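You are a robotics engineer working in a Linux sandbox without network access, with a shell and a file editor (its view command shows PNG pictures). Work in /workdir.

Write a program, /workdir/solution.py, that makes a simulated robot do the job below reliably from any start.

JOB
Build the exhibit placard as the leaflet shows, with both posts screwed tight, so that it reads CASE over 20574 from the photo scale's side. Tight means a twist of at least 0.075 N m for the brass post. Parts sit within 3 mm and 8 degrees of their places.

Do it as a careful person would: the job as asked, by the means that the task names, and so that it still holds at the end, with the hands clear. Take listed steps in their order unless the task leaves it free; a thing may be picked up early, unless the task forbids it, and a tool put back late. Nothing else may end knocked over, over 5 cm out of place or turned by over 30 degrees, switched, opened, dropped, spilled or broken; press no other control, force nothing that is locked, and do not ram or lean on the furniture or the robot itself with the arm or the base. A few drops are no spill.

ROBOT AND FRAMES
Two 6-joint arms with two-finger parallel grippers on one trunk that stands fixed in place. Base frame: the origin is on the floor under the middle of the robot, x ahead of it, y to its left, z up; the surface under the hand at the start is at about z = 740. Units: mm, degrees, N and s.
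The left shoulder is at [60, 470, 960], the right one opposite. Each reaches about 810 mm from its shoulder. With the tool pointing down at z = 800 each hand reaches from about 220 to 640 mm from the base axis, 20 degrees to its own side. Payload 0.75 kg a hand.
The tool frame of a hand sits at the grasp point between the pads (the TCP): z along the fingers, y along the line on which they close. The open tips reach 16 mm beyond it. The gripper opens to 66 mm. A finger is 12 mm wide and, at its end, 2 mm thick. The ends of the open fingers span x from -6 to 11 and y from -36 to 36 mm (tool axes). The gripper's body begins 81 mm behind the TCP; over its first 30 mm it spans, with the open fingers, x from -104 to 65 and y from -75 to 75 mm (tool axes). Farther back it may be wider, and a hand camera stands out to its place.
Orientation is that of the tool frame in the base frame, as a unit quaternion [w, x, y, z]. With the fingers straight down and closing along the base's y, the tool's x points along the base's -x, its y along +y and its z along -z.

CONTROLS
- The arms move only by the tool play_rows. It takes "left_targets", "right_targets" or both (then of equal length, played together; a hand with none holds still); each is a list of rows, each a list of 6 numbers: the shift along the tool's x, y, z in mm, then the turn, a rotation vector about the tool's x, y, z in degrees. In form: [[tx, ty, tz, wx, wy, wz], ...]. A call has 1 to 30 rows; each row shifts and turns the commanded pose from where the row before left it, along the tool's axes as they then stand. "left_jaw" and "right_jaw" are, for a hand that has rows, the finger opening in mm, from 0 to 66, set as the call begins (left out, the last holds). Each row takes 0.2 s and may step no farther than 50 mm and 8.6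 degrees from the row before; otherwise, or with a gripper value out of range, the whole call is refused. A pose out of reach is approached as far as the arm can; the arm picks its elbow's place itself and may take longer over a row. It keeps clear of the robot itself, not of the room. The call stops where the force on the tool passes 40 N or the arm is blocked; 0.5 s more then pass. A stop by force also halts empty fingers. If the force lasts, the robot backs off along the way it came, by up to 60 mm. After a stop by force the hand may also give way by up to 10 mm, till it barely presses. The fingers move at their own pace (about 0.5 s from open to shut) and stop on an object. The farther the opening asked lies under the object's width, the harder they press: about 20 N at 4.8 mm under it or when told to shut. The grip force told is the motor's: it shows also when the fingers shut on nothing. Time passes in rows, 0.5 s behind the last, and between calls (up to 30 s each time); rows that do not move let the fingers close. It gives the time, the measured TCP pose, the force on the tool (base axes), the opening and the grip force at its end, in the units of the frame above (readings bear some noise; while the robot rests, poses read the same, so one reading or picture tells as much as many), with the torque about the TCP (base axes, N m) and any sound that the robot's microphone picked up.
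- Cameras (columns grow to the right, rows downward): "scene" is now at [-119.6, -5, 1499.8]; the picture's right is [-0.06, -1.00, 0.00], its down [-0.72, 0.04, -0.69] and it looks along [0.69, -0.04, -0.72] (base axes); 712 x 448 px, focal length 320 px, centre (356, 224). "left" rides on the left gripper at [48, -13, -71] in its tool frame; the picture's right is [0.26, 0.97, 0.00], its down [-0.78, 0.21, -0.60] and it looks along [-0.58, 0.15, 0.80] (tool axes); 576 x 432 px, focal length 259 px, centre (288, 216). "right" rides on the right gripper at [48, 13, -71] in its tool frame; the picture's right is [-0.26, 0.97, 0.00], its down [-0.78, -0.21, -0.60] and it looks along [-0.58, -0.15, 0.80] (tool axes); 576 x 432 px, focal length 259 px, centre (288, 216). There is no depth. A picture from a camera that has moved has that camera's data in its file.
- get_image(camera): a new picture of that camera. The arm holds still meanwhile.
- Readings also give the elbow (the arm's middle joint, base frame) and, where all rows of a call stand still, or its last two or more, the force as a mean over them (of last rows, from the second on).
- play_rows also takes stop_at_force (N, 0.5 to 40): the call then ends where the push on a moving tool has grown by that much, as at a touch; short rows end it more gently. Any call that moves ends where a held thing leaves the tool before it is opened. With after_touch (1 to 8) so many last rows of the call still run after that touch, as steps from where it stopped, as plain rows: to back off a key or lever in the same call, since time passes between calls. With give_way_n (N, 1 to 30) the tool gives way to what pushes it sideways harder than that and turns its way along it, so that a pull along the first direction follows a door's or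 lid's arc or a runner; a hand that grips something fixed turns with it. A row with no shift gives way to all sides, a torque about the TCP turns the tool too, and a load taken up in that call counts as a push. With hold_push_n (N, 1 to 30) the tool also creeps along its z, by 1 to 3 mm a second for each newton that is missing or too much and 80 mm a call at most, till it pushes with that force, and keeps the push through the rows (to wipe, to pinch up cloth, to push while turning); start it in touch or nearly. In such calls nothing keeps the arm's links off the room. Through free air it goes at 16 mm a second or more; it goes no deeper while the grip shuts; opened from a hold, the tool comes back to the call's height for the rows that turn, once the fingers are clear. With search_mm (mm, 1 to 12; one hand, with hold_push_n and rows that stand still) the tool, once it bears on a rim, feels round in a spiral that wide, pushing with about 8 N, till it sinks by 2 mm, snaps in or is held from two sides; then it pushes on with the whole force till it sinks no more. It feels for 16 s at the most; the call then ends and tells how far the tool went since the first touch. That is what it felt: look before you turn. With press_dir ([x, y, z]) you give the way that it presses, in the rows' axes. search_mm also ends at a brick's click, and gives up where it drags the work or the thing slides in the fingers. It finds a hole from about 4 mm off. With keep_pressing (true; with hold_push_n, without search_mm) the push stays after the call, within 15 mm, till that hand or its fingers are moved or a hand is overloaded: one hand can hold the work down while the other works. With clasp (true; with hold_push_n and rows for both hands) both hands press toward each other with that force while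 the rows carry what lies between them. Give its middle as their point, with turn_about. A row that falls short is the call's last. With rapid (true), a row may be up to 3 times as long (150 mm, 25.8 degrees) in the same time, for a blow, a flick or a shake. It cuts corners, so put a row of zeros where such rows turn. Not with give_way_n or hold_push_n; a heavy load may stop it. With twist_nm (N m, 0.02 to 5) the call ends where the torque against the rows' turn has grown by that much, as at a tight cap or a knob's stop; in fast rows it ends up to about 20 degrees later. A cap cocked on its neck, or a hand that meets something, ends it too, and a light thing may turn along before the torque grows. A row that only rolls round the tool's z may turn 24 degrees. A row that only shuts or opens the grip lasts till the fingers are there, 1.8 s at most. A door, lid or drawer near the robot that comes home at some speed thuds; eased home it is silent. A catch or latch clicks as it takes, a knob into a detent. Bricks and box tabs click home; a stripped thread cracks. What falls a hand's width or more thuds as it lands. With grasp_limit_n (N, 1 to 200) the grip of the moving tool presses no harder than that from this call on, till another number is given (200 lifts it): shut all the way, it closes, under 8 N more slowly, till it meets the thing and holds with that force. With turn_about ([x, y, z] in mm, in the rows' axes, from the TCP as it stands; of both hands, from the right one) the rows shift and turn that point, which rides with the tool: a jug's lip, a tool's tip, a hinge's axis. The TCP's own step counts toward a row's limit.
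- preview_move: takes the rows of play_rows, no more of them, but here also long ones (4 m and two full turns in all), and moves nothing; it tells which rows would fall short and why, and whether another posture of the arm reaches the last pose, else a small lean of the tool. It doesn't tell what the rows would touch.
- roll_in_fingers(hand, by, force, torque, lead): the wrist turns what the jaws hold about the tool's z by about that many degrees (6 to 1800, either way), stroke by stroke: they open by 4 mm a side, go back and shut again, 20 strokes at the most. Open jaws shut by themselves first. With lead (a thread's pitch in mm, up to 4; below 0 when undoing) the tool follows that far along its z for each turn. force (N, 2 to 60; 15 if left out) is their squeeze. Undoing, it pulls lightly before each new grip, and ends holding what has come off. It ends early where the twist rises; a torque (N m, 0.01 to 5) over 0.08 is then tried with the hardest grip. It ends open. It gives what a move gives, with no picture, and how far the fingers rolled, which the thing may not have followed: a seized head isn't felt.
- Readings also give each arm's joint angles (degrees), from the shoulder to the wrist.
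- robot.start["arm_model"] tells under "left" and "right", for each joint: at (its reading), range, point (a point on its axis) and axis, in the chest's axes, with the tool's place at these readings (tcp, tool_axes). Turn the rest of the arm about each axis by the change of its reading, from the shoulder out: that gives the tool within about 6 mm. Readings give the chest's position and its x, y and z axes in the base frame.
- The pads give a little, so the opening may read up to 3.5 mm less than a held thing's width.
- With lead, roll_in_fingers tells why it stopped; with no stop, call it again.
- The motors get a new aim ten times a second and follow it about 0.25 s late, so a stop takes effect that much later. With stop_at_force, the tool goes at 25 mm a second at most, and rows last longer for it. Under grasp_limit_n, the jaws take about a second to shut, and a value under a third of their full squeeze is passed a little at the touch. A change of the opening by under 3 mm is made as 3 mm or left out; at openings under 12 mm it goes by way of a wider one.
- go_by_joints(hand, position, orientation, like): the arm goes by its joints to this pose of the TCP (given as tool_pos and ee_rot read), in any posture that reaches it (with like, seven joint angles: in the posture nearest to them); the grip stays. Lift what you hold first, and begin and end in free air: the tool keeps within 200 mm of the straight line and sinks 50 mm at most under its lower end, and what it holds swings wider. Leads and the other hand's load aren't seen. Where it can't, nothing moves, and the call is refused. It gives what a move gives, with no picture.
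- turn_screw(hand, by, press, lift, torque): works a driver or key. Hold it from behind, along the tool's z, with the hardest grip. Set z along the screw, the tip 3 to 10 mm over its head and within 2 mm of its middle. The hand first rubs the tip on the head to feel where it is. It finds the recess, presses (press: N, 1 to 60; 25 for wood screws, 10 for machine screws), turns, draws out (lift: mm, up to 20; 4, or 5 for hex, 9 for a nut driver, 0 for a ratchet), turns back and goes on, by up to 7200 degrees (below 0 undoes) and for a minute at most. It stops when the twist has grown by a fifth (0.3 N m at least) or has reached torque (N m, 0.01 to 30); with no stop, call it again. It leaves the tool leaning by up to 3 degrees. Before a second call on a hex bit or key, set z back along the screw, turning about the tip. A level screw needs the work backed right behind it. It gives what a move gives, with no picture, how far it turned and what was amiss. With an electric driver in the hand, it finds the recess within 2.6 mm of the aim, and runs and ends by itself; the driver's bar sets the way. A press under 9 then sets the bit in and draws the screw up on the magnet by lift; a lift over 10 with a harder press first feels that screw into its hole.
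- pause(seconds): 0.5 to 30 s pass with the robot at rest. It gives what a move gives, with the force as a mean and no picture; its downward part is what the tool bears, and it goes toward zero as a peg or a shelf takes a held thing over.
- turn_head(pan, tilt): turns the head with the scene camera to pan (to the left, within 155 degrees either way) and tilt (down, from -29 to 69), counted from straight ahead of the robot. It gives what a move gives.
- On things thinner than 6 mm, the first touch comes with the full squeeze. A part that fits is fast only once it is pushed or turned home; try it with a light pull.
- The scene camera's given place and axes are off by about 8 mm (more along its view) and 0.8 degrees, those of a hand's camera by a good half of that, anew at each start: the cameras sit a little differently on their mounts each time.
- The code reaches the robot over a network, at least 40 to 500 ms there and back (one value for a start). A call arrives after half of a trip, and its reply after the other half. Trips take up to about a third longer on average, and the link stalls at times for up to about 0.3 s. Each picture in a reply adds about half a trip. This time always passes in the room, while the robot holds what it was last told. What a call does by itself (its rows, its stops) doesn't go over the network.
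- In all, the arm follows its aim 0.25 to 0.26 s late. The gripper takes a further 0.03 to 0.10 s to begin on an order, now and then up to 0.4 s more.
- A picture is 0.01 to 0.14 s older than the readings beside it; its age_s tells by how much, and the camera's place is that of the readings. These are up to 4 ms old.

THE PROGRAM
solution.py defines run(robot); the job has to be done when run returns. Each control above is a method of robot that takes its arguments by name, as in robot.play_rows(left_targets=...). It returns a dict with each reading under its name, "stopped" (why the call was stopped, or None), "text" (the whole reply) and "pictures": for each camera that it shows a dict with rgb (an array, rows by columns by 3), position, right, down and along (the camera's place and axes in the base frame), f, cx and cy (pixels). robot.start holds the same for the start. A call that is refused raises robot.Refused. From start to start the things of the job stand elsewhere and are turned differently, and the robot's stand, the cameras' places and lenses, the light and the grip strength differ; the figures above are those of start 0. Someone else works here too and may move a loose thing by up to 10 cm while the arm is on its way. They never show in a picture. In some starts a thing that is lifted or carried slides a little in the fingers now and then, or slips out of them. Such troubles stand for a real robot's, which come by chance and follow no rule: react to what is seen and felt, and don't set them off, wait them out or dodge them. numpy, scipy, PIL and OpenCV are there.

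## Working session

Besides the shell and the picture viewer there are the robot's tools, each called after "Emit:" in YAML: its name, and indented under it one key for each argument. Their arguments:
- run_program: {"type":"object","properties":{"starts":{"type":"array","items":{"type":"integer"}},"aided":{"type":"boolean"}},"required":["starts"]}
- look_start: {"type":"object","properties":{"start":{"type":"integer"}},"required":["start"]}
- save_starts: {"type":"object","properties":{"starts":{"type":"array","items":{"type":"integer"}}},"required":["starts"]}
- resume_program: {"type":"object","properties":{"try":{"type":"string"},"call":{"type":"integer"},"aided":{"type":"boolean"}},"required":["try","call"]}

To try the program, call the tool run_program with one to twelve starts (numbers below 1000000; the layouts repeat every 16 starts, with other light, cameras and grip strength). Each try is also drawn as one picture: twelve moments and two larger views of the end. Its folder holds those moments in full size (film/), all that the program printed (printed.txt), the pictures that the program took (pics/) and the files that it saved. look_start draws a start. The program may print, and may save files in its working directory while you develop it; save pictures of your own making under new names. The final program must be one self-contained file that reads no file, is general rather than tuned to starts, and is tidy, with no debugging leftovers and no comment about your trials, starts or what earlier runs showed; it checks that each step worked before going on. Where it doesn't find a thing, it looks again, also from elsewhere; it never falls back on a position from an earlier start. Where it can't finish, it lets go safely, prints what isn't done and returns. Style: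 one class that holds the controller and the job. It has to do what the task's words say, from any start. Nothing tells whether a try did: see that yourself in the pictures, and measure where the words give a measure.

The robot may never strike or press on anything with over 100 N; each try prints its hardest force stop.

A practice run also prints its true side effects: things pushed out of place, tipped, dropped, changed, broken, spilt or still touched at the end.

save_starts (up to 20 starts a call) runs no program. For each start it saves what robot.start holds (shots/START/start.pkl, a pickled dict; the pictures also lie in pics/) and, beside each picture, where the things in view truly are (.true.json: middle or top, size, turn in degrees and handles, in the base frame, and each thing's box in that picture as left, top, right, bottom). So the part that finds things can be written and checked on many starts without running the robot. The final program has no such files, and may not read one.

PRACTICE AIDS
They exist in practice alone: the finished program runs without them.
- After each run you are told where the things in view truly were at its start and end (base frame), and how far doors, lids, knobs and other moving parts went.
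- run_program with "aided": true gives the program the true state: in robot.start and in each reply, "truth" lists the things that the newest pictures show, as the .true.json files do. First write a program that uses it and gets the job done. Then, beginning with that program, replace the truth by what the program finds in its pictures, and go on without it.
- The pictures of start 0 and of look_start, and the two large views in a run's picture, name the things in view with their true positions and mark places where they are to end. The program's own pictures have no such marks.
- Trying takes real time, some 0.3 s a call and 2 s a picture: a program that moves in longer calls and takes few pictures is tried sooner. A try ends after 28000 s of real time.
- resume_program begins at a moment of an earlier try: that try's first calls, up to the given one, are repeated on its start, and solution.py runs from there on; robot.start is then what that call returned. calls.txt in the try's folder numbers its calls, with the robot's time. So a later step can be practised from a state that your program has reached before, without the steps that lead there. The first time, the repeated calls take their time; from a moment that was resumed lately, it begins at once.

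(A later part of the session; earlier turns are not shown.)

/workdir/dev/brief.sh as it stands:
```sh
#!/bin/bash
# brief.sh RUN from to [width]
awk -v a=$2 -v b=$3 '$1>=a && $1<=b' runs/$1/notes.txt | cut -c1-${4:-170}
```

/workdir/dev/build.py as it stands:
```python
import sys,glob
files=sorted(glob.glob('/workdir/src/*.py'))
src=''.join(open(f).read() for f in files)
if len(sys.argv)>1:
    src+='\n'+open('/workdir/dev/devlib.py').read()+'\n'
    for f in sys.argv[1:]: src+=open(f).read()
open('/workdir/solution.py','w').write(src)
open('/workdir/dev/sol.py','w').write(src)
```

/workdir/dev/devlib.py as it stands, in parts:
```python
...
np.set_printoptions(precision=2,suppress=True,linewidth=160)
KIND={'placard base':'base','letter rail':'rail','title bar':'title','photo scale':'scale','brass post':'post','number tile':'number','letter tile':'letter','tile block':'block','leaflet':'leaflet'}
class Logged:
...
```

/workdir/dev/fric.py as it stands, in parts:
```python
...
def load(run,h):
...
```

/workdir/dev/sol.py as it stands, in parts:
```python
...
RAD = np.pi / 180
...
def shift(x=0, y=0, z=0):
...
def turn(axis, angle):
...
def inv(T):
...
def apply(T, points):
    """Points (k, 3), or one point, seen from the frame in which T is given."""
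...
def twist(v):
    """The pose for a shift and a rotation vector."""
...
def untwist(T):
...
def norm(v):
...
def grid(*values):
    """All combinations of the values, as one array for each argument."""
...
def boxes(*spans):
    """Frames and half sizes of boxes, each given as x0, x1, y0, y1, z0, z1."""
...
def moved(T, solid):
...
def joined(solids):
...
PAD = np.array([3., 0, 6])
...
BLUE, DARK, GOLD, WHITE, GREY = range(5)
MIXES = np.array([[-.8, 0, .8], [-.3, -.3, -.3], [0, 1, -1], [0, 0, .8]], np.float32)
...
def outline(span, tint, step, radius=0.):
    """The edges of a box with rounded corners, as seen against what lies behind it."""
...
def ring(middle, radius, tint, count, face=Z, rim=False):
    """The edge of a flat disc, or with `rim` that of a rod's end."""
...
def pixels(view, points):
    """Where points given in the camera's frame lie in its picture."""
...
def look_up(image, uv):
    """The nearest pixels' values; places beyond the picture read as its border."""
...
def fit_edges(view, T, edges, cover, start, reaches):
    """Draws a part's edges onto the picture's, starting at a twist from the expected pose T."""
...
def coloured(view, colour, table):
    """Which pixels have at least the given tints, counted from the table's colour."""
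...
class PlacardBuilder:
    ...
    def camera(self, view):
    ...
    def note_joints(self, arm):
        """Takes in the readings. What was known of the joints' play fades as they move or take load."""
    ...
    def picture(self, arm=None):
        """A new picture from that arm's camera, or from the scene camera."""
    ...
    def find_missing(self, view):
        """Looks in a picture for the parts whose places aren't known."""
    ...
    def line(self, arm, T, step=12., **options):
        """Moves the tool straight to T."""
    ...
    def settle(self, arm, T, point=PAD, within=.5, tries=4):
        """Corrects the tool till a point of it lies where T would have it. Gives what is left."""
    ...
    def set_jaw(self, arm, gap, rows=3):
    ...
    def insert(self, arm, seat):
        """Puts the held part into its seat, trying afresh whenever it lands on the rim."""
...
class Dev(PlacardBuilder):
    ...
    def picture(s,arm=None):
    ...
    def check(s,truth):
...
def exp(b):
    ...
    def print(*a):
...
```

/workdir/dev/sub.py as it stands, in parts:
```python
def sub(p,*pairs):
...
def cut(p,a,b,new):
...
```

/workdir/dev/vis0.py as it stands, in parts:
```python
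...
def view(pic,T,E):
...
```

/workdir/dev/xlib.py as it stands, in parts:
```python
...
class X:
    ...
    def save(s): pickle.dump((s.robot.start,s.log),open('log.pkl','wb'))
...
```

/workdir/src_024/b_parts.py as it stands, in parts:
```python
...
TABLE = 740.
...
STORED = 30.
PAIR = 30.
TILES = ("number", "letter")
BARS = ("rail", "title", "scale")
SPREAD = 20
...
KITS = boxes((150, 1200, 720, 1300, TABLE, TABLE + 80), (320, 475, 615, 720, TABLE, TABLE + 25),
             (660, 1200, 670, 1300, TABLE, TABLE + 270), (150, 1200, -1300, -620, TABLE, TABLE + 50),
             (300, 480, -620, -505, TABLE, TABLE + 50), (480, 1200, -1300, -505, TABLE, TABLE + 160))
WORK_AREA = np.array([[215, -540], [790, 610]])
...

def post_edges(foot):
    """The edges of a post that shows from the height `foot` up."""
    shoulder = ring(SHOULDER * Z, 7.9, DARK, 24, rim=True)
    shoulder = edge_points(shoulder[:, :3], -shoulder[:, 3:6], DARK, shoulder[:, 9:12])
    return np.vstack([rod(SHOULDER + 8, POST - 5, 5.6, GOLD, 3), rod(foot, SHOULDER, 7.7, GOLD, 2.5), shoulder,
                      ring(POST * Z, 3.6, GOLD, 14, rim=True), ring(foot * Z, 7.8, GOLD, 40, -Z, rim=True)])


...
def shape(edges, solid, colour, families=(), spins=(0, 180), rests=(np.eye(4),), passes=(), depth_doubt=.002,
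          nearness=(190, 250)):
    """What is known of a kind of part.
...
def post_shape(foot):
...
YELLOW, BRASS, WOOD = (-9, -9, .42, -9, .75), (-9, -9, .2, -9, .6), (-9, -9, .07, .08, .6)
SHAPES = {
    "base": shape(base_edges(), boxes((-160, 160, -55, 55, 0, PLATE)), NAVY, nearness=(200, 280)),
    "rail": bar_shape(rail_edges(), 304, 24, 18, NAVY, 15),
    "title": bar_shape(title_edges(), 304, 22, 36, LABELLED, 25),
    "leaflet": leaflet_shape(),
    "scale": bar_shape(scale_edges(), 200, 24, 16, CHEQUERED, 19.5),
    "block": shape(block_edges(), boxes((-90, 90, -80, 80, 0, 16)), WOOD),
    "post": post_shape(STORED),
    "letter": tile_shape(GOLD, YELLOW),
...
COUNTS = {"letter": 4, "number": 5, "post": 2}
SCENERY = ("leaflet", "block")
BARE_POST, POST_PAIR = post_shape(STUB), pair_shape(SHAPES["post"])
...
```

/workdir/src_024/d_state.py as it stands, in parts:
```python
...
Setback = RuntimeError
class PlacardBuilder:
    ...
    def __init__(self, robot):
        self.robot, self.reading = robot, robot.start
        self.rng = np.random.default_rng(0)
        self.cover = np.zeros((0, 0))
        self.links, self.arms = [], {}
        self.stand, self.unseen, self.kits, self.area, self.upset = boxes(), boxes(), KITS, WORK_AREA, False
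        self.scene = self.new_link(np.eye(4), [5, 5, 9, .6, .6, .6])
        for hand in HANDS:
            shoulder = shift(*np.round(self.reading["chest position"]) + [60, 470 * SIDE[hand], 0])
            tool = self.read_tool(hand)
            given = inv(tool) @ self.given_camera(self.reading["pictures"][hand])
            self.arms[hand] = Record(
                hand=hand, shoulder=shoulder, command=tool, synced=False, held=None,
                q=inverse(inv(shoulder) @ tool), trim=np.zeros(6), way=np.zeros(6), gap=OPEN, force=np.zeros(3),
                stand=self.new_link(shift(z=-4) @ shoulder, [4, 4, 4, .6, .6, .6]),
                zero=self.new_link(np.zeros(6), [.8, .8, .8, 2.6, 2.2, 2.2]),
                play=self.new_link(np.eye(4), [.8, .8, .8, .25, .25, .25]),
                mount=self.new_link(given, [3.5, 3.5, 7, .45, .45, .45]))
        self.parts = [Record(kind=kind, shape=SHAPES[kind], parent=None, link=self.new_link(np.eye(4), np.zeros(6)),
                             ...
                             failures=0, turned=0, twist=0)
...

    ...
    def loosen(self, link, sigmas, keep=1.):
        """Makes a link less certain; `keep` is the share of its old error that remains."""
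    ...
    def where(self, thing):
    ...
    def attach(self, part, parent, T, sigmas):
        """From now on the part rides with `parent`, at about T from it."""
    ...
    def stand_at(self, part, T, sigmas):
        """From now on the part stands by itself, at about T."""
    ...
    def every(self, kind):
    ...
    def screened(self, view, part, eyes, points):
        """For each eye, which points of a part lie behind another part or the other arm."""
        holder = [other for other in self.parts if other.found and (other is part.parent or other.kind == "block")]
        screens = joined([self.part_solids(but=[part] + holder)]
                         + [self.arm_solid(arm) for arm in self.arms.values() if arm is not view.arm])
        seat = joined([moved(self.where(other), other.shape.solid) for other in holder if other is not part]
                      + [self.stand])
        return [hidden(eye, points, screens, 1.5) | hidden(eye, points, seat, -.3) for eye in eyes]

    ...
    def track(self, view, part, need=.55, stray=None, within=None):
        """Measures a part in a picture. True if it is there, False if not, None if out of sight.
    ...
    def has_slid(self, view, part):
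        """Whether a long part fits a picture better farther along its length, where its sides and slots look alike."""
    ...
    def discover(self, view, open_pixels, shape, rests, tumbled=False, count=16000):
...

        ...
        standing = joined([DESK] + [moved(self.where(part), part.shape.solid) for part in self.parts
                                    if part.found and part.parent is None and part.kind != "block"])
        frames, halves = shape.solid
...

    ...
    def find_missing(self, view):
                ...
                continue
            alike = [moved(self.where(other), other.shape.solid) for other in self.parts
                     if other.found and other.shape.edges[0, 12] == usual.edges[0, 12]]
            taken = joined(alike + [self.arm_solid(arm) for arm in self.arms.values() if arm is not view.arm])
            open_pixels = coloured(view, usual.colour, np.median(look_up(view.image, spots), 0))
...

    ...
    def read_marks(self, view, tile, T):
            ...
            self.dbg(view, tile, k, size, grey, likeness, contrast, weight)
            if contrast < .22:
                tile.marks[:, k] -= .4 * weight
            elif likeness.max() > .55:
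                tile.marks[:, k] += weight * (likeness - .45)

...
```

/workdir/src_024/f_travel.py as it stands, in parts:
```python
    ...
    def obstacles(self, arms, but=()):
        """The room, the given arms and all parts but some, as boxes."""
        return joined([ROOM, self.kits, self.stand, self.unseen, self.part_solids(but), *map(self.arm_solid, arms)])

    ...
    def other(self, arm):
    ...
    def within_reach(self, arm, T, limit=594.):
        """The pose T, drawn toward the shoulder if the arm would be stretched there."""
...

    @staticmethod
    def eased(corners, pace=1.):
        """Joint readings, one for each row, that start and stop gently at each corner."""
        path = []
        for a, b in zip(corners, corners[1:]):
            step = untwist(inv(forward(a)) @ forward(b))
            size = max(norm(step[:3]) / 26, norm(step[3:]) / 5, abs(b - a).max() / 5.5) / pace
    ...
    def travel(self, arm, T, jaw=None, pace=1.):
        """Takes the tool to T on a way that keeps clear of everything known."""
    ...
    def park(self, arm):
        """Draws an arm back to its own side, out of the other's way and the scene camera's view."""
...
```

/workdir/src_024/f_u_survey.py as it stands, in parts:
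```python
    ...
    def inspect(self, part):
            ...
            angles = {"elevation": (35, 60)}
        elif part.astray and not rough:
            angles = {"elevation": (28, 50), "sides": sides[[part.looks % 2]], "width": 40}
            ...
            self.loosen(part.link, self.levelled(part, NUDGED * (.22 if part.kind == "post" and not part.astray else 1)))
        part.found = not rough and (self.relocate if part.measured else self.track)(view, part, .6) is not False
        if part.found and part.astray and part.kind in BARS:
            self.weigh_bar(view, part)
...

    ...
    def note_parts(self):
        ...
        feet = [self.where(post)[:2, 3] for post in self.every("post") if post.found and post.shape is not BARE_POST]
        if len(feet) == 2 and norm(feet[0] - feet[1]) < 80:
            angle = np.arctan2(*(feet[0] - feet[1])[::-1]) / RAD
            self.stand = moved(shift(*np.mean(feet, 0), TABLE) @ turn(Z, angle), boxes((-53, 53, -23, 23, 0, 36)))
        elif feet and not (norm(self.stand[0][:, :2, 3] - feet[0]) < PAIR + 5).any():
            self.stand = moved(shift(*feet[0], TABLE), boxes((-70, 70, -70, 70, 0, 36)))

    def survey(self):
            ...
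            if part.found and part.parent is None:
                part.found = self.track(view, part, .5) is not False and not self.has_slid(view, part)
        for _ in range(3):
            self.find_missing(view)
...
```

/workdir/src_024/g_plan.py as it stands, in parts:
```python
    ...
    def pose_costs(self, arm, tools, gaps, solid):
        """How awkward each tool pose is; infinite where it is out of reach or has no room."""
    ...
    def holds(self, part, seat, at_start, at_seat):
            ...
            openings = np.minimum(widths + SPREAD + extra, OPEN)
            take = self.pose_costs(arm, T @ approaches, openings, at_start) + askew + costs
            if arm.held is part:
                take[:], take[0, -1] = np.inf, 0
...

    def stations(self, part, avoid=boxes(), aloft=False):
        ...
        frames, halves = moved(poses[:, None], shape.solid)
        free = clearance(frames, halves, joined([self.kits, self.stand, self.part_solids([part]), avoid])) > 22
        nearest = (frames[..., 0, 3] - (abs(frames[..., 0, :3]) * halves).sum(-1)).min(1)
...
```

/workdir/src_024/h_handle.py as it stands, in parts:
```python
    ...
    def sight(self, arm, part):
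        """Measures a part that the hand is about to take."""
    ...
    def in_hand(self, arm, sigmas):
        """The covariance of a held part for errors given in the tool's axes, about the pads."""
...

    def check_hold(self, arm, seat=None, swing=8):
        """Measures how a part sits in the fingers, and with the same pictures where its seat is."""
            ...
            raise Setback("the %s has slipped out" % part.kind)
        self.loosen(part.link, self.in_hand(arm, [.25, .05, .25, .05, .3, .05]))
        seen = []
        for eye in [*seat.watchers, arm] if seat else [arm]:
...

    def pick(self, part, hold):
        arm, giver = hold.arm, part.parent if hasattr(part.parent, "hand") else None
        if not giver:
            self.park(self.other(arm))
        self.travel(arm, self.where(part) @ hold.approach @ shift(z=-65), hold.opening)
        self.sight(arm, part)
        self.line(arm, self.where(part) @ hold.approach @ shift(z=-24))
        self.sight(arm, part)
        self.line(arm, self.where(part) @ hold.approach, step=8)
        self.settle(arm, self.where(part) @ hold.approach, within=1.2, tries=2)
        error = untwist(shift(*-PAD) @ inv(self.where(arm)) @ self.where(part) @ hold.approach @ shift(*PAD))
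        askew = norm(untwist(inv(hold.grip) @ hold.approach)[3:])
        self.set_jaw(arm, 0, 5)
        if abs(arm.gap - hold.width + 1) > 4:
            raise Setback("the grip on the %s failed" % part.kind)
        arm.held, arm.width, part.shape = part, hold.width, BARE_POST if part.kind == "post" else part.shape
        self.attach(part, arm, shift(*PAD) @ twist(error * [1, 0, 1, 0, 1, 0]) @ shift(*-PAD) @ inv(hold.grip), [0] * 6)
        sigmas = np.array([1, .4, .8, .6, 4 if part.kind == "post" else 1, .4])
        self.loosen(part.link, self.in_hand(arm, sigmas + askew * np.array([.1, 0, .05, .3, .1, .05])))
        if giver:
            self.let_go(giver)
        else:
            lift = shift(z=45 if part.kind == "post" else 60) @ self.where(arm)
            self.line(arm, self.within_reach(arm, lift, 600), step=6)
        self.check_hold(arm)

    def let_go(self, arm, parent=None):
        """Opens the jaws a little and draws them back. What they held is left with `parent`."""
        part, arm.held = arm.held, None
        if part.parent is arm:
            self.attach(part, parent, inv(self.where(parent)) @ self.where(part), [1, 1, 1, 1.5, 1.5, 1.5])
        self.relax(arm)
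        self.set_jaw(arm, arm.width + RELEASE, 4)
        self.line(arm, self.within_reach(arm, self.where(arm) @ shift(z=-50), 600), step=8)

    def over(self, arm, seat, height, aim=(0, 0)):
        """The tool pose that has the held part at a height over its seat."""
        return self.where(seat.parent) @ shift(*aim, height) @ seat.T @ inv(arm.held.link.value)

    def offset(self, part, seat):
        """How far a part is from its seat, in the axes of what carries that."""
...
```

```bash
cd /workdir; cat > /tmp/gaps.py <<'E'
import pickle,glob,numpy as np
tot=0
for f in sorted(glob.glob('runs/02[0-4]_start*/log.pkl')):
    st,log=pickle.load(open(f,'rb'))
    for h in ('left','right'):
        g0=None
        for i,(n,a,r) in enumerate(log):
            if h+'_finger_gap' not in r: continue
            g=r[h+'_finger_gap']
            if h+'_jaw' in a: g0=(g,i) if a[h+'_jaw']==0 and g>6 else None; tot+=g0 is not None; continue
            if g0 and abs(g-g0[0])>1.2: print(f[5:16],h,'call',i+1,'+%d'%(i-g0[1]),g0[0],'->',g,n,r[h+'_force'],r.get('stopped')); g0=(g,g0[1]) if g>6 else None
print(tot)
E
python3 /tmp/gaps.py
```

```text
020_start0/ left call 158 +2 11.2 -> 9.5 play_rows [3.1, -3.0, 0.3] None
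021_start2/ left call 803 +5 10.8 -> 0.0 play_rows [0.5, -1.4, 2.3] stopped in row 18 (left hand): the held thing left the tool; the commanded pose is now the measured one
021_start2/ right call 850 +3 21.8 -> 0.0 play_rows [1.2, -0.3, -2.1] stopped in row 5 (right hand): the held thing left the tool; the commanded pose is now the measured one
021_start4/ right call 468 +1 14.9 -> 6.8 play_rows [14.0, 10.4, -4.7] None
021_start4/ right call 477 +1 15.1 -> 6.8 play_rows [14.3, 11.1, -7.1] None
021_start5/ right call 397 +2 11.2 -> 6.8 play_rows [12.3, 12.1, 1.3] None
021_start5/ right call 407 +1 11.2 -> 6.2 play_rows [-5.6, -5.0, 0.3] stopped in row 12 (right hand): the torque grew by the amount asked; the commanded pose is now the measured one
022_start19 left call 148 +1 11.2 -> 8.3 play_rows [-4.1, 3.1, 0.1] stopped in row 13 (left hand): the torque grew by the amount asked; the commanded pose is now the measured one
022_start20 right call 535 +1 15.1 -> 6.7 play_rows [11.3, 8.2, -4.9] None
022_start22 left call 168 +2 11.3 -> 3.9 play_rows [-3.9, 5.0, 0.4] stopped in row 17 (left hand): the torque grew by the amount asked; the commanded pose is now the measured one
022_start22 left call 189 +1 15.2 -> 8.5 play_rows [-1.6, -0.9, 1.5] None
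022_start22 left call 899 +4 38.9 -> 0.0 play_rows [-0.5, -1.4, 1.9] stopped in row 15 (left hand): the held thing left the tool; the commanded pose is now the measured one
022_start24 right call 292 +1 15.0 -> 6.8 play_rows [2.1, -3.0, -0.4] None
022_start26 right call 440 +1 14.7 -> 6.6 play_rows [7.5, 5.3, -6.3] None
022_start26 right call 450 +1 15.0 -> 7.2 play_rows [9.3, 8.3, -4.5] None
022_start26 right call 460 +1 15.0 -> 6.6 play_rows [2.8, 2.1, -6.8] None
022_start26 right call 470 +1 14.7 -> 6.0 play_rows [7.8, 7.6, -5.6] None
023_start34 left call 101 +23 14.4 -> 12.6 play_rows [0.6, 1.2, 2.5] None
023_start36 right call 499 +1 14.6 -> 5.2 play_rows [15.2, 11.5, -5.1] None
023_start36 right call 507 +1 15.1 -> 6.8 play_rows [-5.2, -4.4, -6.8] None
023_start37 right call 783 +1 23.2 -> 0.0 play_rows [0.1, -0.3, 0.9] stopped in row 6 (right hand): the held thing left the tool; the commanded pose is now the measured one
023_start42 right call 262 +1 14.9 -> 11.0 play_rows [1.1, 0.5, -3.8] None
023_start44 left call 145 +2 11.2 -> 6.2 play_rows [5.5, -5.7, 0.3] None
024_start51 left call 576 +1 11.1 -> 6.9 play_rows [-2.2, 2.8, -0.8] stopped in row 10 (left hand): the torque grew by the amount asked; the commanded pose is now the measured one
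024_start51 right call 80 +7 11.4 -> 0.0 play_rows [-0.1, 0.0, 2.5] stopped in row 24 (right hand): the held thing left the tool; the commanded pose is now the measured one
024_start51 right call 131 +1 15.3 -> 11.1 play_rows [0.5, 0.9, -4.4] None
024_start51 right call 142 +12 11.1 -> 0.0 play_rows [-4.5, -3.1, 3.6] None
024_start52 right call 376 +1 15.0 -> 6.1 play_rows [7.4, 6.3, -6.5] None
024_start56 left call 158 +2 11.2 -> 6.5 play_rows [7.5, -6.6, -1.1] None
024_start59 left call 776 +3 38.9 -> 0.0 play_rows [0.0, 1.8, 0.0] stopped in row 25 (left hand): the held thing left the tool; the commanded pose is now the measured one
024_start59 right call 195 +1 15.2 -> 10.9 play_rows [1.8, 0.0, -4.3] None
024_start62 right call 380 +1 11.0 -> 3.8 play_rows [3.1, 0.5, 0.4] stopped in row 9 (right hand): the torque grew by the amount asked; the commanded pose is now the measured one
1480
```

```bash
cd /workdir; cat > /tmp/pz.py <<'E'
import pickle,sys
run,a,b=sys.argv[1],int(sys.argv[2]),int(sys.argv[3])
st,log=pickle.load(open('/workdir/runs/%s/log.pkl'%run,'rb'))
for i in range(a-1,b):
    print(i+1,log[i][0],[(t['centre'],t['tilt'],t['foot_top_z'][0]) for t in log[i][2].get('truth',[]) if t['name'] in('brass post','post block')])
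E
for x in "023_start42 259 266" "024_start59 192 199" "024_start51 129 133"; do python3 /tmp/pz.py $x; set -- $x; python3 dev/calls.py $1 $2 $3 | grep -v get_image;  done; dev/brief.sh 023_start42 255 285 150
```

```text
259 play_rows [([512.0, 224.0, 822.0], 0, 756.0), ([536.0, -206.0, 812.0], 0, 746.0), ([533.0, -177.0, 758.0], 0, 740.0)]
260 play_rows [([512.0, 224.0, 822.0], 0, 756.0), ([536.0, -206.0, 812.0], 0, 746.0), ([533.0, -177.0, 758.0], 0, 740.0)]
261 play_rows [([512.0, 224.0, 822.0], 0, 756.0), ([537.0, -206.0, 812.0], 0, 746.0), ([534.0, -177.0, 758.0], 0, 740.0)]
262 play_rows [([512.0, 224.0, 822.0], 0, 756.0), ([535.0, -205.0, 833.0], 1, 767.0), ([532.0, -176.0, 758.0], 0, 740.0)]
263 get_image [([512.0, 224.0, 822.0], 0, 756.0), ([535.0, -205.0, 833.0], 1, 767.0), ([532.0, -176.0, 758.0], 0, 740.0)]
264 play_rows [([512.0, 224.0, 822.0], 0, 756.0), ([520.0, -49.0, 830.0], 2, 763.0), ([532.0, -134.0, 758.0], 0, 740.0)]
265 get_image [([512.0, 224.0, 822.0], 0, 756.0), ([520.0, -49.0, 830.0], 2, 763.0), ([532.0, -134.0, 758.0], 0, 740.0)]
266 play_rows [([512.0, 224.0, 822.0], 0, 756.0), ([520.0, -52.0, 826.0], 0, 760.0), ([532.0, -134.0, 758.0], 0, 740.0)]
259 r 2 [-0.9 -0.2  0.5 -0.   0.  -0.1]  pos [ 535.7 -207.4  793.7] q [  19.8   57.    52.8   25.8   80.8 -113.7] F [-3.5 -0.7  0.9] gap 36.0 
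260 r 2 [-0.9 -0.1  0.5 -0.   0.  -0.1]  pos [ 535.4 -206.5  793.8] q [  19.9   57.1   52.7   25.8   80.8 -113.8] F [-5.4 -2.   0.9] gap 36.0 
261 r 5 [0. 0. 0. 0. 0. 0.] 0.0 pos [ 535.9 -206.3  793.6] q [  19.9   57.    52.7   25.7   80.6 -113.8] F [ 0.9 -0.5  3.1] gap 14.9 
262 r 9 [-27.   -4.7 -55.3   1.5   0.5  -0.2]  pos [ 534.9 -206.4  835.7] q [  20.    53.6   51.1   25.4   85.5 -111.6] F [ 1.1  0.5 -3.8] gap 11.0 
264 r 15 [-115.1  -33.5   85.3   14.8    0.2   31.4]  pos [517.7 -49.6 832.8] q [ 35.7  53.3  52.4  25.5  60.5 -67.1] F [-2.6 -1.7  5.6] gap 11.0 
266 r 2 [ 9.4 -2.9  5.6  0.2 -0.7  0.1]  pos [517.8 -51.4 828.4] q [ 35.1  52.9  54.5  27.5  58.7 -69.3] F [-1.4 -2.  12.8] gap 11.0 
192 get_image [([461.0, 157.0, 822.0], 0, 756.0), ([559.0, -291.0, 812.0], 2, 746.0), ([555.0, -262.0, 758.0], 0, 740.0)]
193 play_rows [([461.0, 157.0, 822.0], 0, 756.0), ([559.0, -291.0, 812.0], 2, 746.0), ([555.0, -262.0, 758.0], 0, 740.0)]
194 play_rows [([461.0, 157.0, 822.0], 0, 756.0), ([559.0, -290.0, 812.0], 3, 746.0), ([555.0, -261.0, 758.0], 0, 740.0)]
195 play_rows [([461.0, 157.0, 822.0], 0, 756.0), ([556.0, -287.0, 814.0], 6, 747.0), ([553.0, -261.0, 758.0], 0, 740.0)]
196 get_image [([461.0, 157.0, 822.0], 0, 756.0), ([556.0, -287.0, 814.0], 6, 747.0), ([553.0, -261.0, 758.0], 0, 740.0)]
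197 go_by_joints [([461.0, 157.0, 822.0], 0, 756.0), ([553.0, -288.0, 815.0], 6, 748.0), ([551.0, -262.0, 758.0], 0, 740.0)]
198 play_rows [([461.0, 157.0, 822.0], 0, 756.0), ([449.0, -114.0, 820.0], 34, 759.0), ([517.0, -174.0, 758.0], 0, 740.0)]
199 play_rows [([461.0, 157.0, 822.0], 0, 756.0), ([431.0, -93.0, 774.0], 88, 761.0), ([517.0, -174.0, 758.0], 0, 740.0)]
193 r 4 [ 1.1  2.  23.8 -0.9  0.3 -1. ]  pos [ 562.3 -292.2  794.8] q [  10.8   58.    50.6   23.8   85.6 -130.1] F [ 4.  -0.1  3.2] gap 36.0 
194 r 5 [0. 0. 0. 0. 0. 0.] 0.0 pos [ 562.3 -291.8  794.4] q [  10.8   57.9   50.9   24.1   85.3 -130.4] F [7.6 1.9 4.8] gap 15.2 
195 r 9 [-25.9 -10.6 -58.4   2.    1.1  -0.8]  pos [ 561.5 -291.7  838.5] q [  10.8   54.2   49.5   24.    90.1 -128.5] F [ 1.8  0.  -4.3] gap 10.9 
197 go_by_joints  
198 r 12 [-175.1  -50.3   98.8    0.4   -2.8    0.7]  pos [ 450.3 -113.8  843.1] q [  31.5   45.6   66.2   30.8   75.6 -113.7] F [-0.2  1.3  2.6] gap 10.9 
199 r 3 [0. 0. 0. 0. 0. 0.] 25.0 pos [ 450.2 -113.5  841.3] q [  31.6   45.8   66.3   30.9   75.4 -113.8] F [0.7 1.2 1.3] gap 24.9 
129 play_rows [([559.0, -189.0, 747.0], 91, 736.0), ([628.0, -339.0, 812.0], 2, 746.0), ([618.0, -312.0, 758.0], 0, 740.0)]
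130 play_rows [([559.0, -189.0, 747.0], 91, 736.0), ([628.0, -340.0, 812.0], 2, 746.0), ([617.0, -312.0, 758.0], 0, 740.0)]
131 play_rows [([559.0, -189.0, 747.0], 91, 736.0), ([624.0, -339.0, 827.0], 5, 760.0), ([616.0, -313.0, 758.0], 0, 740.0)]
132 get_image [([559.0, -189.0, 747.0], 91, 736.0), ([624.0, -339.0, 827.0], 5, 760.0), ([616.0, -313.0, 758.0], 0, 740.0)]
133 go_by_joints [([559.0, -189.0, 747.0], 91, 736.0), ([620.0, -340.0, 826.0], 5, 759.0), ([614.0, -314.0, 758.0], 0, 740.0)]
129 r 5 [-0.  -1.7 26.2  0.2 -0.2 -0.2]  pos [ 628.9 -335.   796.7] q [ 19.5  43.1  82.2 -36.   32.3  62.2] F [-4.9 -1.8  2.6] gap 36.0 
130 r 5 [0. 0. 0. 0. 0. 0.] 0.0 pos [ 629.4 -335.5  796.7] q [ 19.5  43.2  82.1 -36.4  32.3  62.2] F [-5.6 -1.6  2.2] gap 15.3 
131 r 9 [-36.8   1.2 -49.   -0.5  -1.3   0.5]  pos [ 628.1 -336.4  838.4] q [ 19.5  38.7  81.4 -31.9  37.   57. ] F [ 0.5  0.9 -4.4] gap 11.1 
133 go_by_joints  
255    track r post 6 True  0.82 n81 s3 [-3.3 -1.  -0.8 -0.8  3.  -1.6] 0.84 n83 s1 [-3.7 -1.1 -0.8 -1.1  3.5 -2. ]
257    track r post 6 True  0.85 n77 s7 [-3.5 -1.9  5.7 -0.7  0.5  3.3] 0.82 n74 s6 [-3.5 -1.9  5.7 -0.6  0.4  6.3]
263    track r post 6 True  0.72 n48 s3 [ 0.4  1.3 -0.8  1.2 -0.9  0.2] 0.82 n72 s10 [ -1.8   0.5 -17.    0.6   0.6   0.2]
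265    track r base 0 True  0.58 n70 s2 [ 0.4 -1.   0.6  0.3  0.   0.2] 0.54 n67 s1 [-1.4 -0.7  0.7  0.2  0.   0. ]
265    track r post 6 True  0.73 n51 s3 [-0.5 -0.4 -0.  -1.9  4.9  0. ] 0.75 n67 s7 [ -2.   -1.1 -17.2  -1.    1.5  -0. ]
270    track l base 0 True  0.91 n506 s1 [-0.4  0.1 -1.  -0.2  0.   0.1] 0.90 n501 s0 [-0.5  0.1 -1.1 -0.2  0.   0.1]
270    track l post 6 True STRAYED 0.56 n29 s5 [-0.3 -0.6 -1.6 -6.6 -3.9 -0.1] 0.79 n41 s9 [ -2.    1.2 -18.5  -2.1  -0.4  -0.1]
271    track r base 0 True  0.51 n58 s0 [-0.3  0.  -0.2  0.2  0.  -0. ] 0.56 n62 s0 [-2.3  0.2 -0.   0.1  0.1 -0.1]
271    track r post 6 True  0.84 n76 s0 [ 0.3  0.  -0.  -0.7  1.7 -0. ] 0.84 n76 s0 [-1.1 -0.5  3.1 -0.2 -0.2 -0. ]
273    track l base 0 True  0.92 n500 s0 [ 0.1 -0.3  0.1  0.   0.   0. ] 0.93 n505 s0 [ 0.2 -0.3  0.1  0.   0.   0. ]
273    track l post 6 True  0.95 n55 s1 [-0.4  0.2  0.1  4.1  3.  -0. ]
274    track r base 0 True  0.52 n61 s10 [-1.5 -0.9 -1.1 -0.  -0.  -0.2] 0.53 n63 s3 [-1.8 -0.9 -1.1  0.2  0.1 -0.2]
274    track r post 6 True  0.77 n69 s3 [-0.3 -0.3  1.1 -0.7  1.3 -0. ] 0.79 n69 s1 [-1.6 -0.9  4.3 -0.2 -0.8 -0. ]
284    track l base 0 True  0.91 n497 s0 [ 0.2  0.1 -0.1 -0.   0.  -0. ] 0.91 n494 s0 [ 0.2  0.1 -0.1 -0.   0.  -0.1]
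284    track l post 6 True  0.92 n59 s3 [-1.2  1.  -0.3  2.6  2.4 -0. ] 0.92 n59 s1 [-1.3  1.  -0.7  3.3  3.1 -0. ]
285    track r base 0 True  0.64 n70 s3 [-0.6 -0.6  0.   0.   0.  -0.2] 0.64 n70 s0 [-0.7 -0.5 -0.   0.2  0.1 -0.3]
285    track r post 6 True  0.78 n69 s3 [-2.7 -0.8  4.5  0.  -0.2  0. ] 0.77 n68 s1 [-2.7 -0.8  4.6  0.1 -0.3 -0. ]
285    truth [519.0, -52.0, 826.0] yaw -122.0 tilt 0 [760.0, 892.0] est [520.92 -53.51 823.83] 62 0
285 PECK post -2.2 aim [0. 0.] hover [-0.63  1.38 11.  ] seen [ 0.35 -0.23 -2.23  0.07 -0.35  0.3 ] F [-6.7 -6.8  9.2]
```

```bash
cd /workdir; dev/brief.sh 024_start59 186 199 170; python3 dev/show.py 024_start59 188-197 3 0.9; cp v/a.png v/b.png; python3 dev/show.py 023_start42 255-263 3 0.9; python3 -c "
from PIL import Image
a=Image.open('v/b.png');b=Image.open('v/a.png');W=Image.new('RGB',(max(a.width,b.width),a.height+b.height));W.paste(a,(0,0));W.paste(b,(0,a.height));W.save('v/a.png')"
```

```text
190    track r post 6 True  0.81 n79 s4 [-3.7 -2.6  0.5 -1.3  3.   0.9] 0.81 n80 s2 [-5.  -3.2  0.6 -1.9  4.8  2.9]
192    track r post 6 True  0.81 n74 s4 [-3.6 -1.6  2.5 -1.5  3.3  1.6] 0.80 n74 s2 [-4.8 -2.2  2.4 -2.   5.   3.8]
196    track r post 6 False  0.34 n23 s6 [ 2.5  0.6 -1.7 -3.7  8.5 -0.2] 0.51 n43 s17 [  1.    2.9 -21.1   0.1   1.6   0.2]
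198 DROP post 6 [ 449. -116.  859.]
[190, 192, 196]
[255, 257, 263]
```

View /workdir/v/a.png

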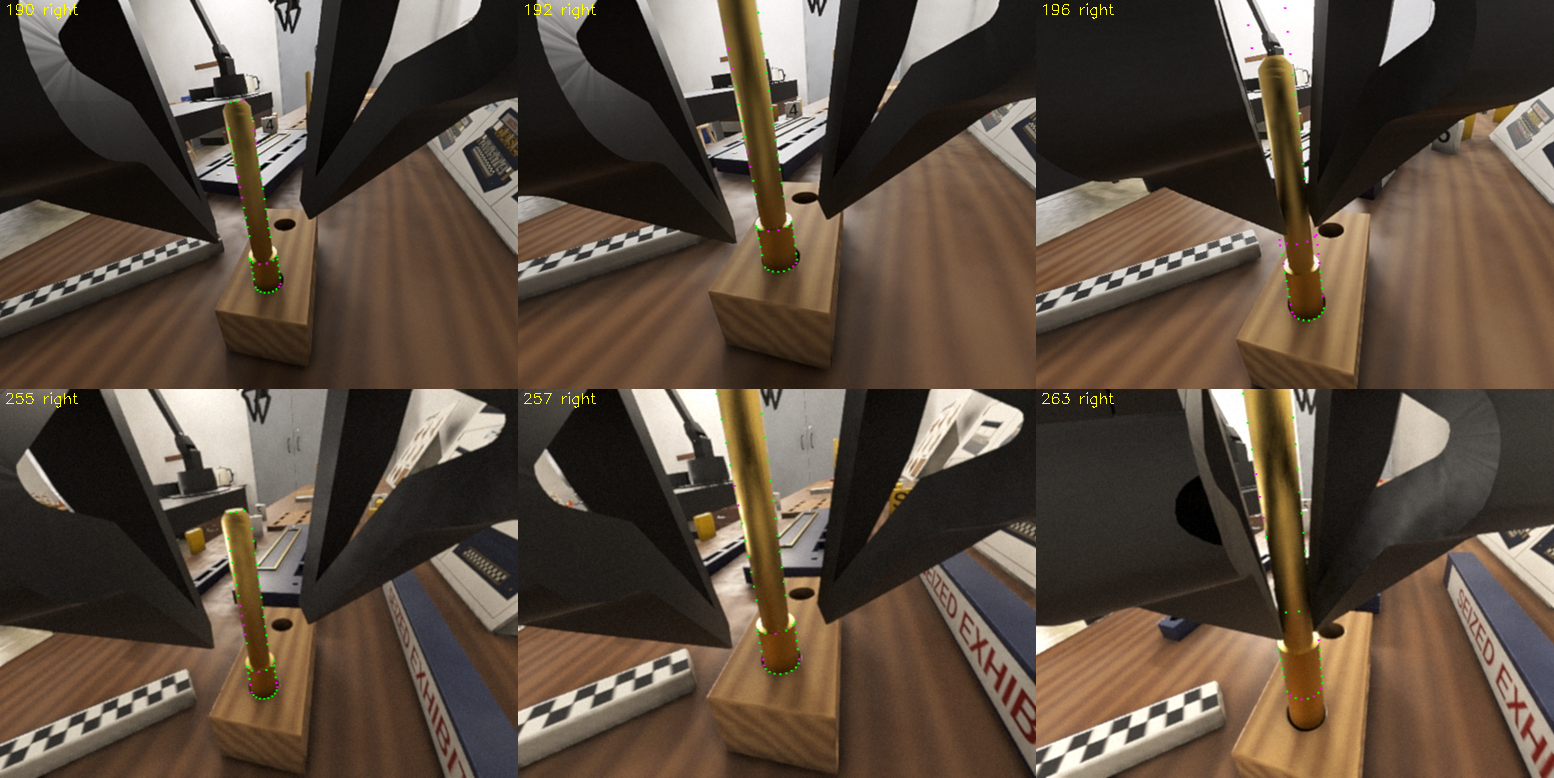

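```bash
cd /workdir; python3 - <<'E'
import sys; sys.path.insert(0,'dev')
from sub import *
sub('src/b_parts.py',
('''def post_edges(foot):''','''def stand_edges():
    return np.vstack([ring((x, 0, 36), 9.5, DARK, 12) for x in (-PAIR, PAIR)] + [outline(STAND, GOLD, 3)])


def post_edges(foot):'''),
('''PAIR = 30.
''','''PAIR = 30.
STAND = (-55, 55, -25, 25, 0, 36)
'''),
('''    "post": post_shape(STORED),''','''    "stand": shape(stand_edges(), boxes(STAND), WOOD),
    "post": post_shape(STORED),'''),
('''SCENERY = ("leaflet", "block")''','''HOLDERS = ("block", "stand")
SCENERY = ("leaflet", *HOLDERS)'''))
sub('src/d_state.py',
('''self.stand, self.unseen, self.kits, self.area, self.upset = boxes(), boxes(), KITS, WORK_AREA, False''','''self.unseen, self.kits, self.area, self.upset = boxes(), KITS, WORK_AREA, False'''),
('''synced=False, held=None,''','''synced=False, held=None, misses=[],'''),
('''(other is part.parent or other.kind == "block")]''','''(other is part.parent or other.kind in HOLDERS)]'''),
('''        seat = joined([moved(self.where(other), other.shape.solid) for other in holder if other is not part]
                      + [self.stand])''','''        seat = joined(moved(self.where(other), other.shape.solid) for other in holder if other is not part)'''),
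('''part.parent is None and part.kind != "block"])''','''part.parent is None and part.kind not in HOLDERS])'''),
('''            alike = [moved(self.where(other), other.shape.solid) for other in self.parts
                     if other.found and other.shape.edges[0, 12] == usual.edges[0, 12]]
            taken = joined(alike + [''','''            # What fell may lie on the base or a holder; otherwise just the things of a like colour are left out.
            known = [moved(self.where(other), other.shape.solid) for other in self.parts if other.found and (
                other.kind not in ("base", *HOLDERS) if self.upset and view.arm
                else other.shape.edges[0, 12] == usual.edges[0, 12])]
            taken = joined(known + ['''),
('''            if contrast < .22:
                tile.marks[:, k] -= .4 * weight
            elif likeness.max() > .55:
                tile.marks[:, k] += weight * (likeness - .45)''','''            if likeness.max() > .55 and contrast > .3:
                tile.marks[:, k] += weight * (likeness - .45)
            elif contrast < .5:
                tile.marks[:, k] -= .4 * weight'''))
sub('src/f_travel.py',('ROOM, self.kits, self.stand, self.unseen','ROOM, self.kits, self.unseen'))
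sub('src/g_plan.py',('joined([self.kits, self.stand, self.part_solids','joined([self.kits, self.part_solids'),
('''            take = self.pose_costs(arm, T @ approaches, openings, at_start) + askew + costs
''','''            take = np.maximum(*[self.pose_costs(arm, T @ approaches @ shift(z=-back), openings, at_start)
                                for back in (0, 55)]) + askew + costs
            for missed in arm.misses:
                take += 5 * np.exp(-((T @ approaches - missed) ** 2 @ [4, 4, 4, 1 / 900]).sum(-1))
'''))
sub('src/f_u_survey.py',
('''        elif part.astray and not rough:''','''        elif (part.astray or part.kind in TILES and part.measured) and not rough:'''),
('''        part.found = not rough and (self.relocate if part.measured else self.track)(view, part, .6) is not False
''','''        seen = (self.relocate if part.measured else self.track)(view, part, .85 if rough else .6)
        part.found = bool(seen) or seen is None and not rough
'''),
('''        if len(feet) == 2 and norm(feet[0] - feet[1]) < 80:
            angle = np.arctan2(*(feet[0] - feet[1])[::-1]) / RAD
            self.stand = moved(shift(*np.mean(feet, 0), TABLE) @ turn(Z, angle), boxes((-53, 53, -23, 23, 0, 36)))
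        elif feet and not (norm(self.stand[0][:, :2, 3] - feet[0]) < PAIR + 5).any():
            self.stand = moved(shift(*feet[0], TABLE), boxes((-70, 70, -70, 70, 0, 36)))
''','''        if len(feet) == 2 and norm(feet[0] - feet[1]) < 80:
            stand, angle = self.every("stand")[0], np.arctan2(*(feet[0] - feet[1])[::-1]) / RAD
            self.stand_at(stand, shift(*np.mean(feet, 0), TABLE) @ turn(Z, angle), [3, 3, .2, .1, .1, 3])
            stand.found = True
'''),
('''                part.found = self.track(view, part, .5) is not False and not self.has_slid(view, part)
''','''                need = .3 if part is self.base and any(not bar.found for bar in self.parts if bar.kind in BARS) else .5
                part.found = self.track(view, part, need) is not False and not self.has_slid(view, part)
'''))
sub('src/h_handle.py',
('''        self.loosen(part.link, self.in_hand(arm, [.25, .05, .25, .05, .3, .05]))
''','''        if self.off_collar(arm):
            arm.width = 11
            self.attach(part, arm, part.link.value @ shift(z=-22), [2, 2, 10, 4, 4, 1])
        self.loosen(part.link, self.in_hand(arm, [.25, .05, .25, .05, .3, .05]))
'''),
('''    def check_hold(self''','''    @staticmethod
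    def off_collar(arm):
        """Whether the fingers have slid from a post's collar to its thinner shaft."""
        return arm.held.kind == "post" and 6 < arm.gap < 12.5 < arm.width

    def check_hold(self'''))
cut('src/h_handle.py','    def pick(self','    def let_go','''    def pick(self, part, hold):
        """Takes a part from where it lies, or from the other hand. A grip that fails is shunned from then on."""
        arm, giver = hold.arm, part.parent if hasattr(part.parent, "hand") else None
        if not giver:
            self.park(self.other(arm))
        arm.misses.append(self.where(part) @ hold.approach)
        self.travel(arm, self.where(part) @ hold.approach @ shift(z=-65), hold.opening)
        self.sight(arm, part)
        self.line(arm, self.where(part) @ hold.approach @ shift(z=-24))
        self.sight(arm, part)
        self.line(arm, self.where(part) @ hold.approach, step=8)
        if self.settle(arm, self.where(part) @ hold.approach, within=1.2, tries=2) > 12:
            raise Setback("the fingers don't get round the %s" % part.kind)
        error = untwist(shift(*-PAD) @ inv(self.where(arm)) @ self.where(part) @ hold.approach @ shift(*PAD))
        askew = norm(untwist(inv(hold.grip) @ hold.approach)[3:])
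        self.set_jaw(arm, 0, 5)
        if abs(arm.gap - hold.width + 1) > 4:
            raise Setback("the grip on the %s failed" % part.kind)
        arm.misses.pop()
        arm.held, arm.width, lay = part, hold.width, self.where(part)
        self.attach(part, arm, shift(*PAD) @ twist(error * [1, 0, 1, 0, 1, 0]) @ shift(*-PAD) @ inv(hold.grip), [0] * 6)
        sigmas = np.array([1, .4, .8, .6, 4 if part.kind == "post" else 1, .4])
        self.loosen(part.link, self.in_hand(arm, sigmas + askew * np.array([.1, 0, .05, .3, .1, .05])))
        if giver:
            self.let_go(giver)
        else:
            self.lift(arm, lay)
        part.shape = BARE_POST if part.kind == "post" else part.shape
        self.check_hold(arm)

    def lift(self, arm, lay):
        """Lifts what was gripped at `lay`. A stored post that slides is still in its hole, and is left there."""
        part, taken = arm.held, self.where(arm)
        self.line(arm, self.within_reach(arm, shift(z=45 if part.kind == "post" else 60) @ taken, 600), step=6)
        if part.shape is SHAPES["post"] and self.off_collar(arm):
            self.line(arm, shift(z=28) @ taken, step=4, free=False)
            self.let_go(arm)
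            self.stand_at(part, lay, [3, 3, .2, 3, 3, 1])
            raise Setback("the post has slid in the fingers")

''')
sub('dev/devlib.py',("'tile block':'block',","'tile block':'block','post block':'stand',"))
E
grep -n "b.stand\|s.stand\b\|self.stand\b" dev/off*.py dev/lay.py dev/devlib.py src/*.py; cat dev/offplan.py dev/lay.py
```

```text
dev/offdrop.py:17:                if clearance((T@part.shape.solid[0])[None],part.shape.solid[1],joined([b.part_solids([part]),b.stand,b.kits]))[0]>(10 if mode=='move' else 1) and T[0,3]>220: break
# runs work() without the robot: python3 dev/offplan.py [n ...]; n>=16 reshuffles layout n%16
import sys,pickle,time,os; os.environ['OMP_NUM_THREADS']=os.environ['OPENBLAS_NUM_THREADS']='1'; sys.path.insert(0,'/workdir/dev')
from sol import *
from lay import things
from multiprocessing import Pool
class Fake:
    Refused=Exception
    def __init__(s,st): s.start=st
class Off(Dev):
    def __deepcopy__(s,memo):
        import copy; c=Off.__new__(Off); memo[id(s)]=c
        for sh in [*SHAPES.values(),BARE_POST,s.robot,s.reading]: memo[id(sh)]=sh
        c.__dict__.update(copy.deepcopy(s.__dict__,memo)); return c
    out=None
    def plan(s,part,seat,*a,**k):
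        h=PlacardBuilder.plan(s,part,seat,*a,**k); lean=np.degrees(np.arctan2(h.grip[2,0],-h.grip[2,2]))
        s.txt+=('!' if 'avoid' in k else '?' if k else '')+'%s:%s%d%+.0f/%.0f'%(part.kind[0],h.arm.hand[0].upper(),h.width,lean,norm(untwist(inv(h.grip)@h.approach)[3:]))
        s.txt+='(%.1f,%.1f) '%(h.take,h.give) if h.station is None else '(%.1f)'%h.take+('^' if h.aloft else '>')+('%.0f'%tilt(h.station) if tilt(h.station)>5 else '')
        s.worst=max(s.worst,h.take+(h.give if h.station is None else 0)+9*bool(k)); return h
    def pick(s,part,h):
        for a in s.arms.values(): a.held=None
        s.attach(part,h.arm,inv(h.grip),[1]*6); h.arm.gap=h.arm.width=h.width; h.arm.held=part
    def travel(s,arm,T,*a,**k): arm.q=s.joints_for(arm,T)
    def check_hold(s,*a): pass
    def check_row(s,*a): pass
    def set_down(s,arm,T): s.attach(arm.held,None,T,[1]*6); arm.held=None
    def do(s,part,seat):
        arm=s.fetch(part,s.entry(part,seat)); arm.held=None; s.attach(part,seat.parent,seat.T@shift(z=-4*(part.kind=='post')),[1]*6); part.placed=True; part.twist=1
        if part.kind=='post': s.plan_stroke(part,seat)
        s.out.append(s.txt if s.worst>5.5 or s.verbose else part.kind[0]+'>' if '>' in s.txt or '^' in s.txt else ''); s.txt=''; s.worst=0
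def setup(n):
    b=Off(Fake(pickle.load(open(f'/workdir/shots/{n%16}/start.pkl','rb')))); b.from_truth(things(n%16)); rng=np.random.default_rng(n); b.out=[]; b.txt=''; b.worst=0; b.verbose=False
    y0=b.where(b.base)[1,3]; b.kits=moved(shift(y=y0),KITS); b.area=WORK_AREA+[0,y0]
    if n>=16:
        dx,dy=rng.uniform(-20,20),rng.uniform(-100,85)-y0; b.kits=moved(shift(y=dy),b.kits)
        for p in b.parts: p.link.value=shift(dx,dy)@p.link.value
        pool=[(t['centre'][0],t['centre'][1]-[u for u in things(m) if u['name']=='placard base'][0]['centre'][1]) for m in range(16) for t in things(m) if t['name'].endswith('r tile')]
        tiles=[p for p in b.parts if p.kind in TILES]
        for t in tiles: t.found=False
        for t in tiles:
            while True:
                x,y=pool[rng.integers(len(pool))]+rng.normal(size=2)*15; T=shift(x,y+y0+dy,TABLE)@turn(Z,rng.uniform(0,360))
                if clearance((T@t.shape.solid[0])[None],t.shape.solid[1],b.part_solids())[0]>14: break
            t.found=True; t.link.value=T
    for k in TILES:
        for t,i in zip(b.every(k),rng.permutation(len(TEXT[k]))): t.marks=np.zeros((len(TEXT[k]),4)); t.marks[i,0]=1
    L=b.every('leaflet')[0]; L.found=True; b.attach(L,None,shift(695,b.where(b.base)[1,3],TABLE)@turn(Z,-90),[1]*6)
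    b.note_parts(); return b
def one(n):
    b=setup(n); t0=time.process_time()
    try: b.work()
    except Setback as e: b.out.append(b.txt+' FAIL '+str(e))
    return '%d %s cpu %.0f'%(n,' '.join(filter(None,b.out)),time.process_time()-t0)
if __name__=='__main__':
    for r in Pool(os.cpu_count()).imap(one,list(map(int,sys.argv[1:])) or range(16)): print(r,flush=True)
import json,numpy as np,glob
def things(s):
    out={}
    for f in sorted(glob.glob(f'/workdir/shots/{s}/pics/*.true.json')):
        for t in json.load(open(f))['things']: out[(t['name'],tuple(t['centre']))]=t
    return list(out.values())
if __name__=='__main__':
  for s in range(16):
    T=things(s); g=lambda n:[t for t in T if t['name']==n]
    B=g('placard base')[0]; a=np.radians(B['yaw']); ex=np.array([np.cos(a),np.sin(a)]); ey=np.array([-ex[1],ex[0]]); c=np.array(B['centre'][:2])
    d=lambda p:'%d/%d'%(np.hypot(p[0]-60,p[1]-470),np.hypot(p[0]-60,p[1]+470))
    f=lambda t:'(%d,%d,%d)%s'%(t['centre'][0],t['centre'][1],t['yaw'],d(t['centre']))
    print(s,'base',f(B),'holes',d(c-138*ex+20*ey),d(c+138*ex+20*ey),'posts',[f(t) for t in g('brass post')],'title',[f(t) for t in g('title bar')],'rail',[f(t) for t in g('letter rail')],'ntiles',len(g('number tile'))+len(g('letter tile')),'far',max(min(map(int,d(t['centre']).split('/'))) for t in g('number tile')+g('letter tile')))
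  print({t['name'] for s in range(16) for t in things(s)})
```

```bash
cd /workdir; sed -i 's/,b.stand,b.kits/,b.kits/' dev/offdrop.py; python3 dev/build.py dev/e12.py; cat > dev/disc3.py <<'E'
# stand discovery + later tracking on scene pictures of runs
import sys,pickle,time,glob,os; os.environ['OMP_NUM_THREADS']=os.environ['OPENBLAS_NUM_THREADS']='1'; sys.path.insert(0,'/workdir/dev')
from sol import *
from multiprocessing import Pool
class Fake:
    Refused=Exception
    def __init__(s,st,r): s.start=st; s.r=r
    def get_image(s,camera): return s.r
def one(d):
    st,log=pickle.load(open(d+'/log.pkl','rb')); n=[i for i,c in enumerate(log) if c[1].get('camera')=='scene'][0]
    b=Dev(Fake(st,log[n][2])); b.reading=log[n-1][2]
    for a in b.arms.values(): b.note_joints(a)
    v=b.picture(); b.find_missing(v)
    T=log[n][2].get('truth',[])+[t for c in log[:n+40] for t in c[2].get('truth',[]) if t['name']=='post block'][:1]
    return d[5:]+' '+str(b.check(T))+' '+' '.join(l[16:] for _,l in b.robot.notes if l.startswith('ADOPT s stand'))
for r in Pool(2).imap(one,sorted(glob.glob('runs/02[34]_start*'))): print(r,flush=True)
E
python3 dev/disc3.py
```

```text
023_start32 ['no-stand'] 
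023_start33 ['no-stand'] 
023_start34 ['no-stand'] 
023_start35 ['no-stand'] 
023_start36 ['no-stand'] 
023_start37 ['no-stand'] 
023_start38 ['no-stand'] 
023_start42 ['no-stand'] 
023_start44 ['no-stand'] 
023_start45 ['no-stand', 'BAD-letter12(14,-30)'] 
023_start46 ['no-stand'] 
023_start47 ['no-stand'] 
024_start48 ['no-stand'] 
024_start49 ['no-stand'] 
024_start50 ['no-stand'] 
024_start51 ['no-stand'] 
024_start52 ['no-stand'] 
024_start53 ['no-stand'] False [446. 574. 740.] -136 0  [0.46] share 0.45
024_start55 ['no-stand'] 
024_start56 ['no-stand'] 
024_start57 ['no-stand'] 
024_start59 ['no-stand'] 
024_start60 ['no-stand'] 
024_start62 ['no-stand'] 
```

```bash
cd /workdir; cat > /tmp/st.py <<'E'
import sys,pickle,glob; sys.path.insert(0,'/workdir/dev')
from sol import *
class Fake:
    Refused=Exception
    def __init__(s,st,r): s.start=st; s.r=r
    def get_image(s,camera): return s.r
ims=[]
for d in ['023_start32','023_start35','024_start51','024_start57']:
    st,log=pickle.load(open('runs/'+d+'/log.pkl','rb')); n=[i for i,c in enumerate(log) if c[1].get('camera')=='scene'][0]
    b=Dev(Fake(st,log[n][2])); v=b.picture()
    t=[t for c in log[:n+60] for t in c[2].get('truth',[]) if t['name']=='post block'][0]
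    back=inv(b.camera(v)[0]); T=back@shift(*t['centre'][:2],740)@turn(Z,t['yaw'])
    spots = pixels(v, apply(back, np.stack(grid(*np.linspace(*b.area, 40).T, [TABLE]), -1))); table=np.median(look_up(v.image, spots), 0)
    m=coloured(v,SHAPES['stand'].colour,table); u=pixels(v,T[:3,3]).astype(int)
    f=fit_edges(v,T,SHAPES['stand'].edges,np.diag([8,8,8,1,1,3.])**2,np.zeros(6),(6,4,3,2)); print(d,f.share,f.count,f.change)
    sl=np.s_[u[1]-30:u[1]+22,u[0]-35:u[0]+35]
    lv=np.log((cv2.GaussianBlur(v.image,(0,0),.7)+10)/(table+10))@MIXES.T
    a=[v.image[sl][...,::-1].astype(np.uint8),np.repeat(m[sl][...,None]*255,3,2).astype(np.uint8)]+[np.repeat(np.clip(128+lv[sl][...,k:k+1]*400,0,255),3,2).astype(np.uint8) for k in (2,3)]
    ims.append(cv2.resize(np.hstack(a),None,fx=4,fy=4,interpolation=cv2.INTER_NEAREST))
cv2.imwrite('v/a.png',np.vstack(ims))
E
python3 /tmp/st.py
```

```text
023_start32 0.47368421052631576 72 [-2.75 -4.92 -5.55 -0.    0.03 -0.58]
023_start35 0.7105263157894737 108 [-10.73  10.58  -3.27  -0.14   0.01   1.51]
024_start51 0.618421052631579 94 [-5.3   1.5  -3.37 -0.19  0.15  0.43]
024_start57 0.4407894736842105 67 [-0.64 -2.51 -2.96  0.03  0.06  0.74]
```

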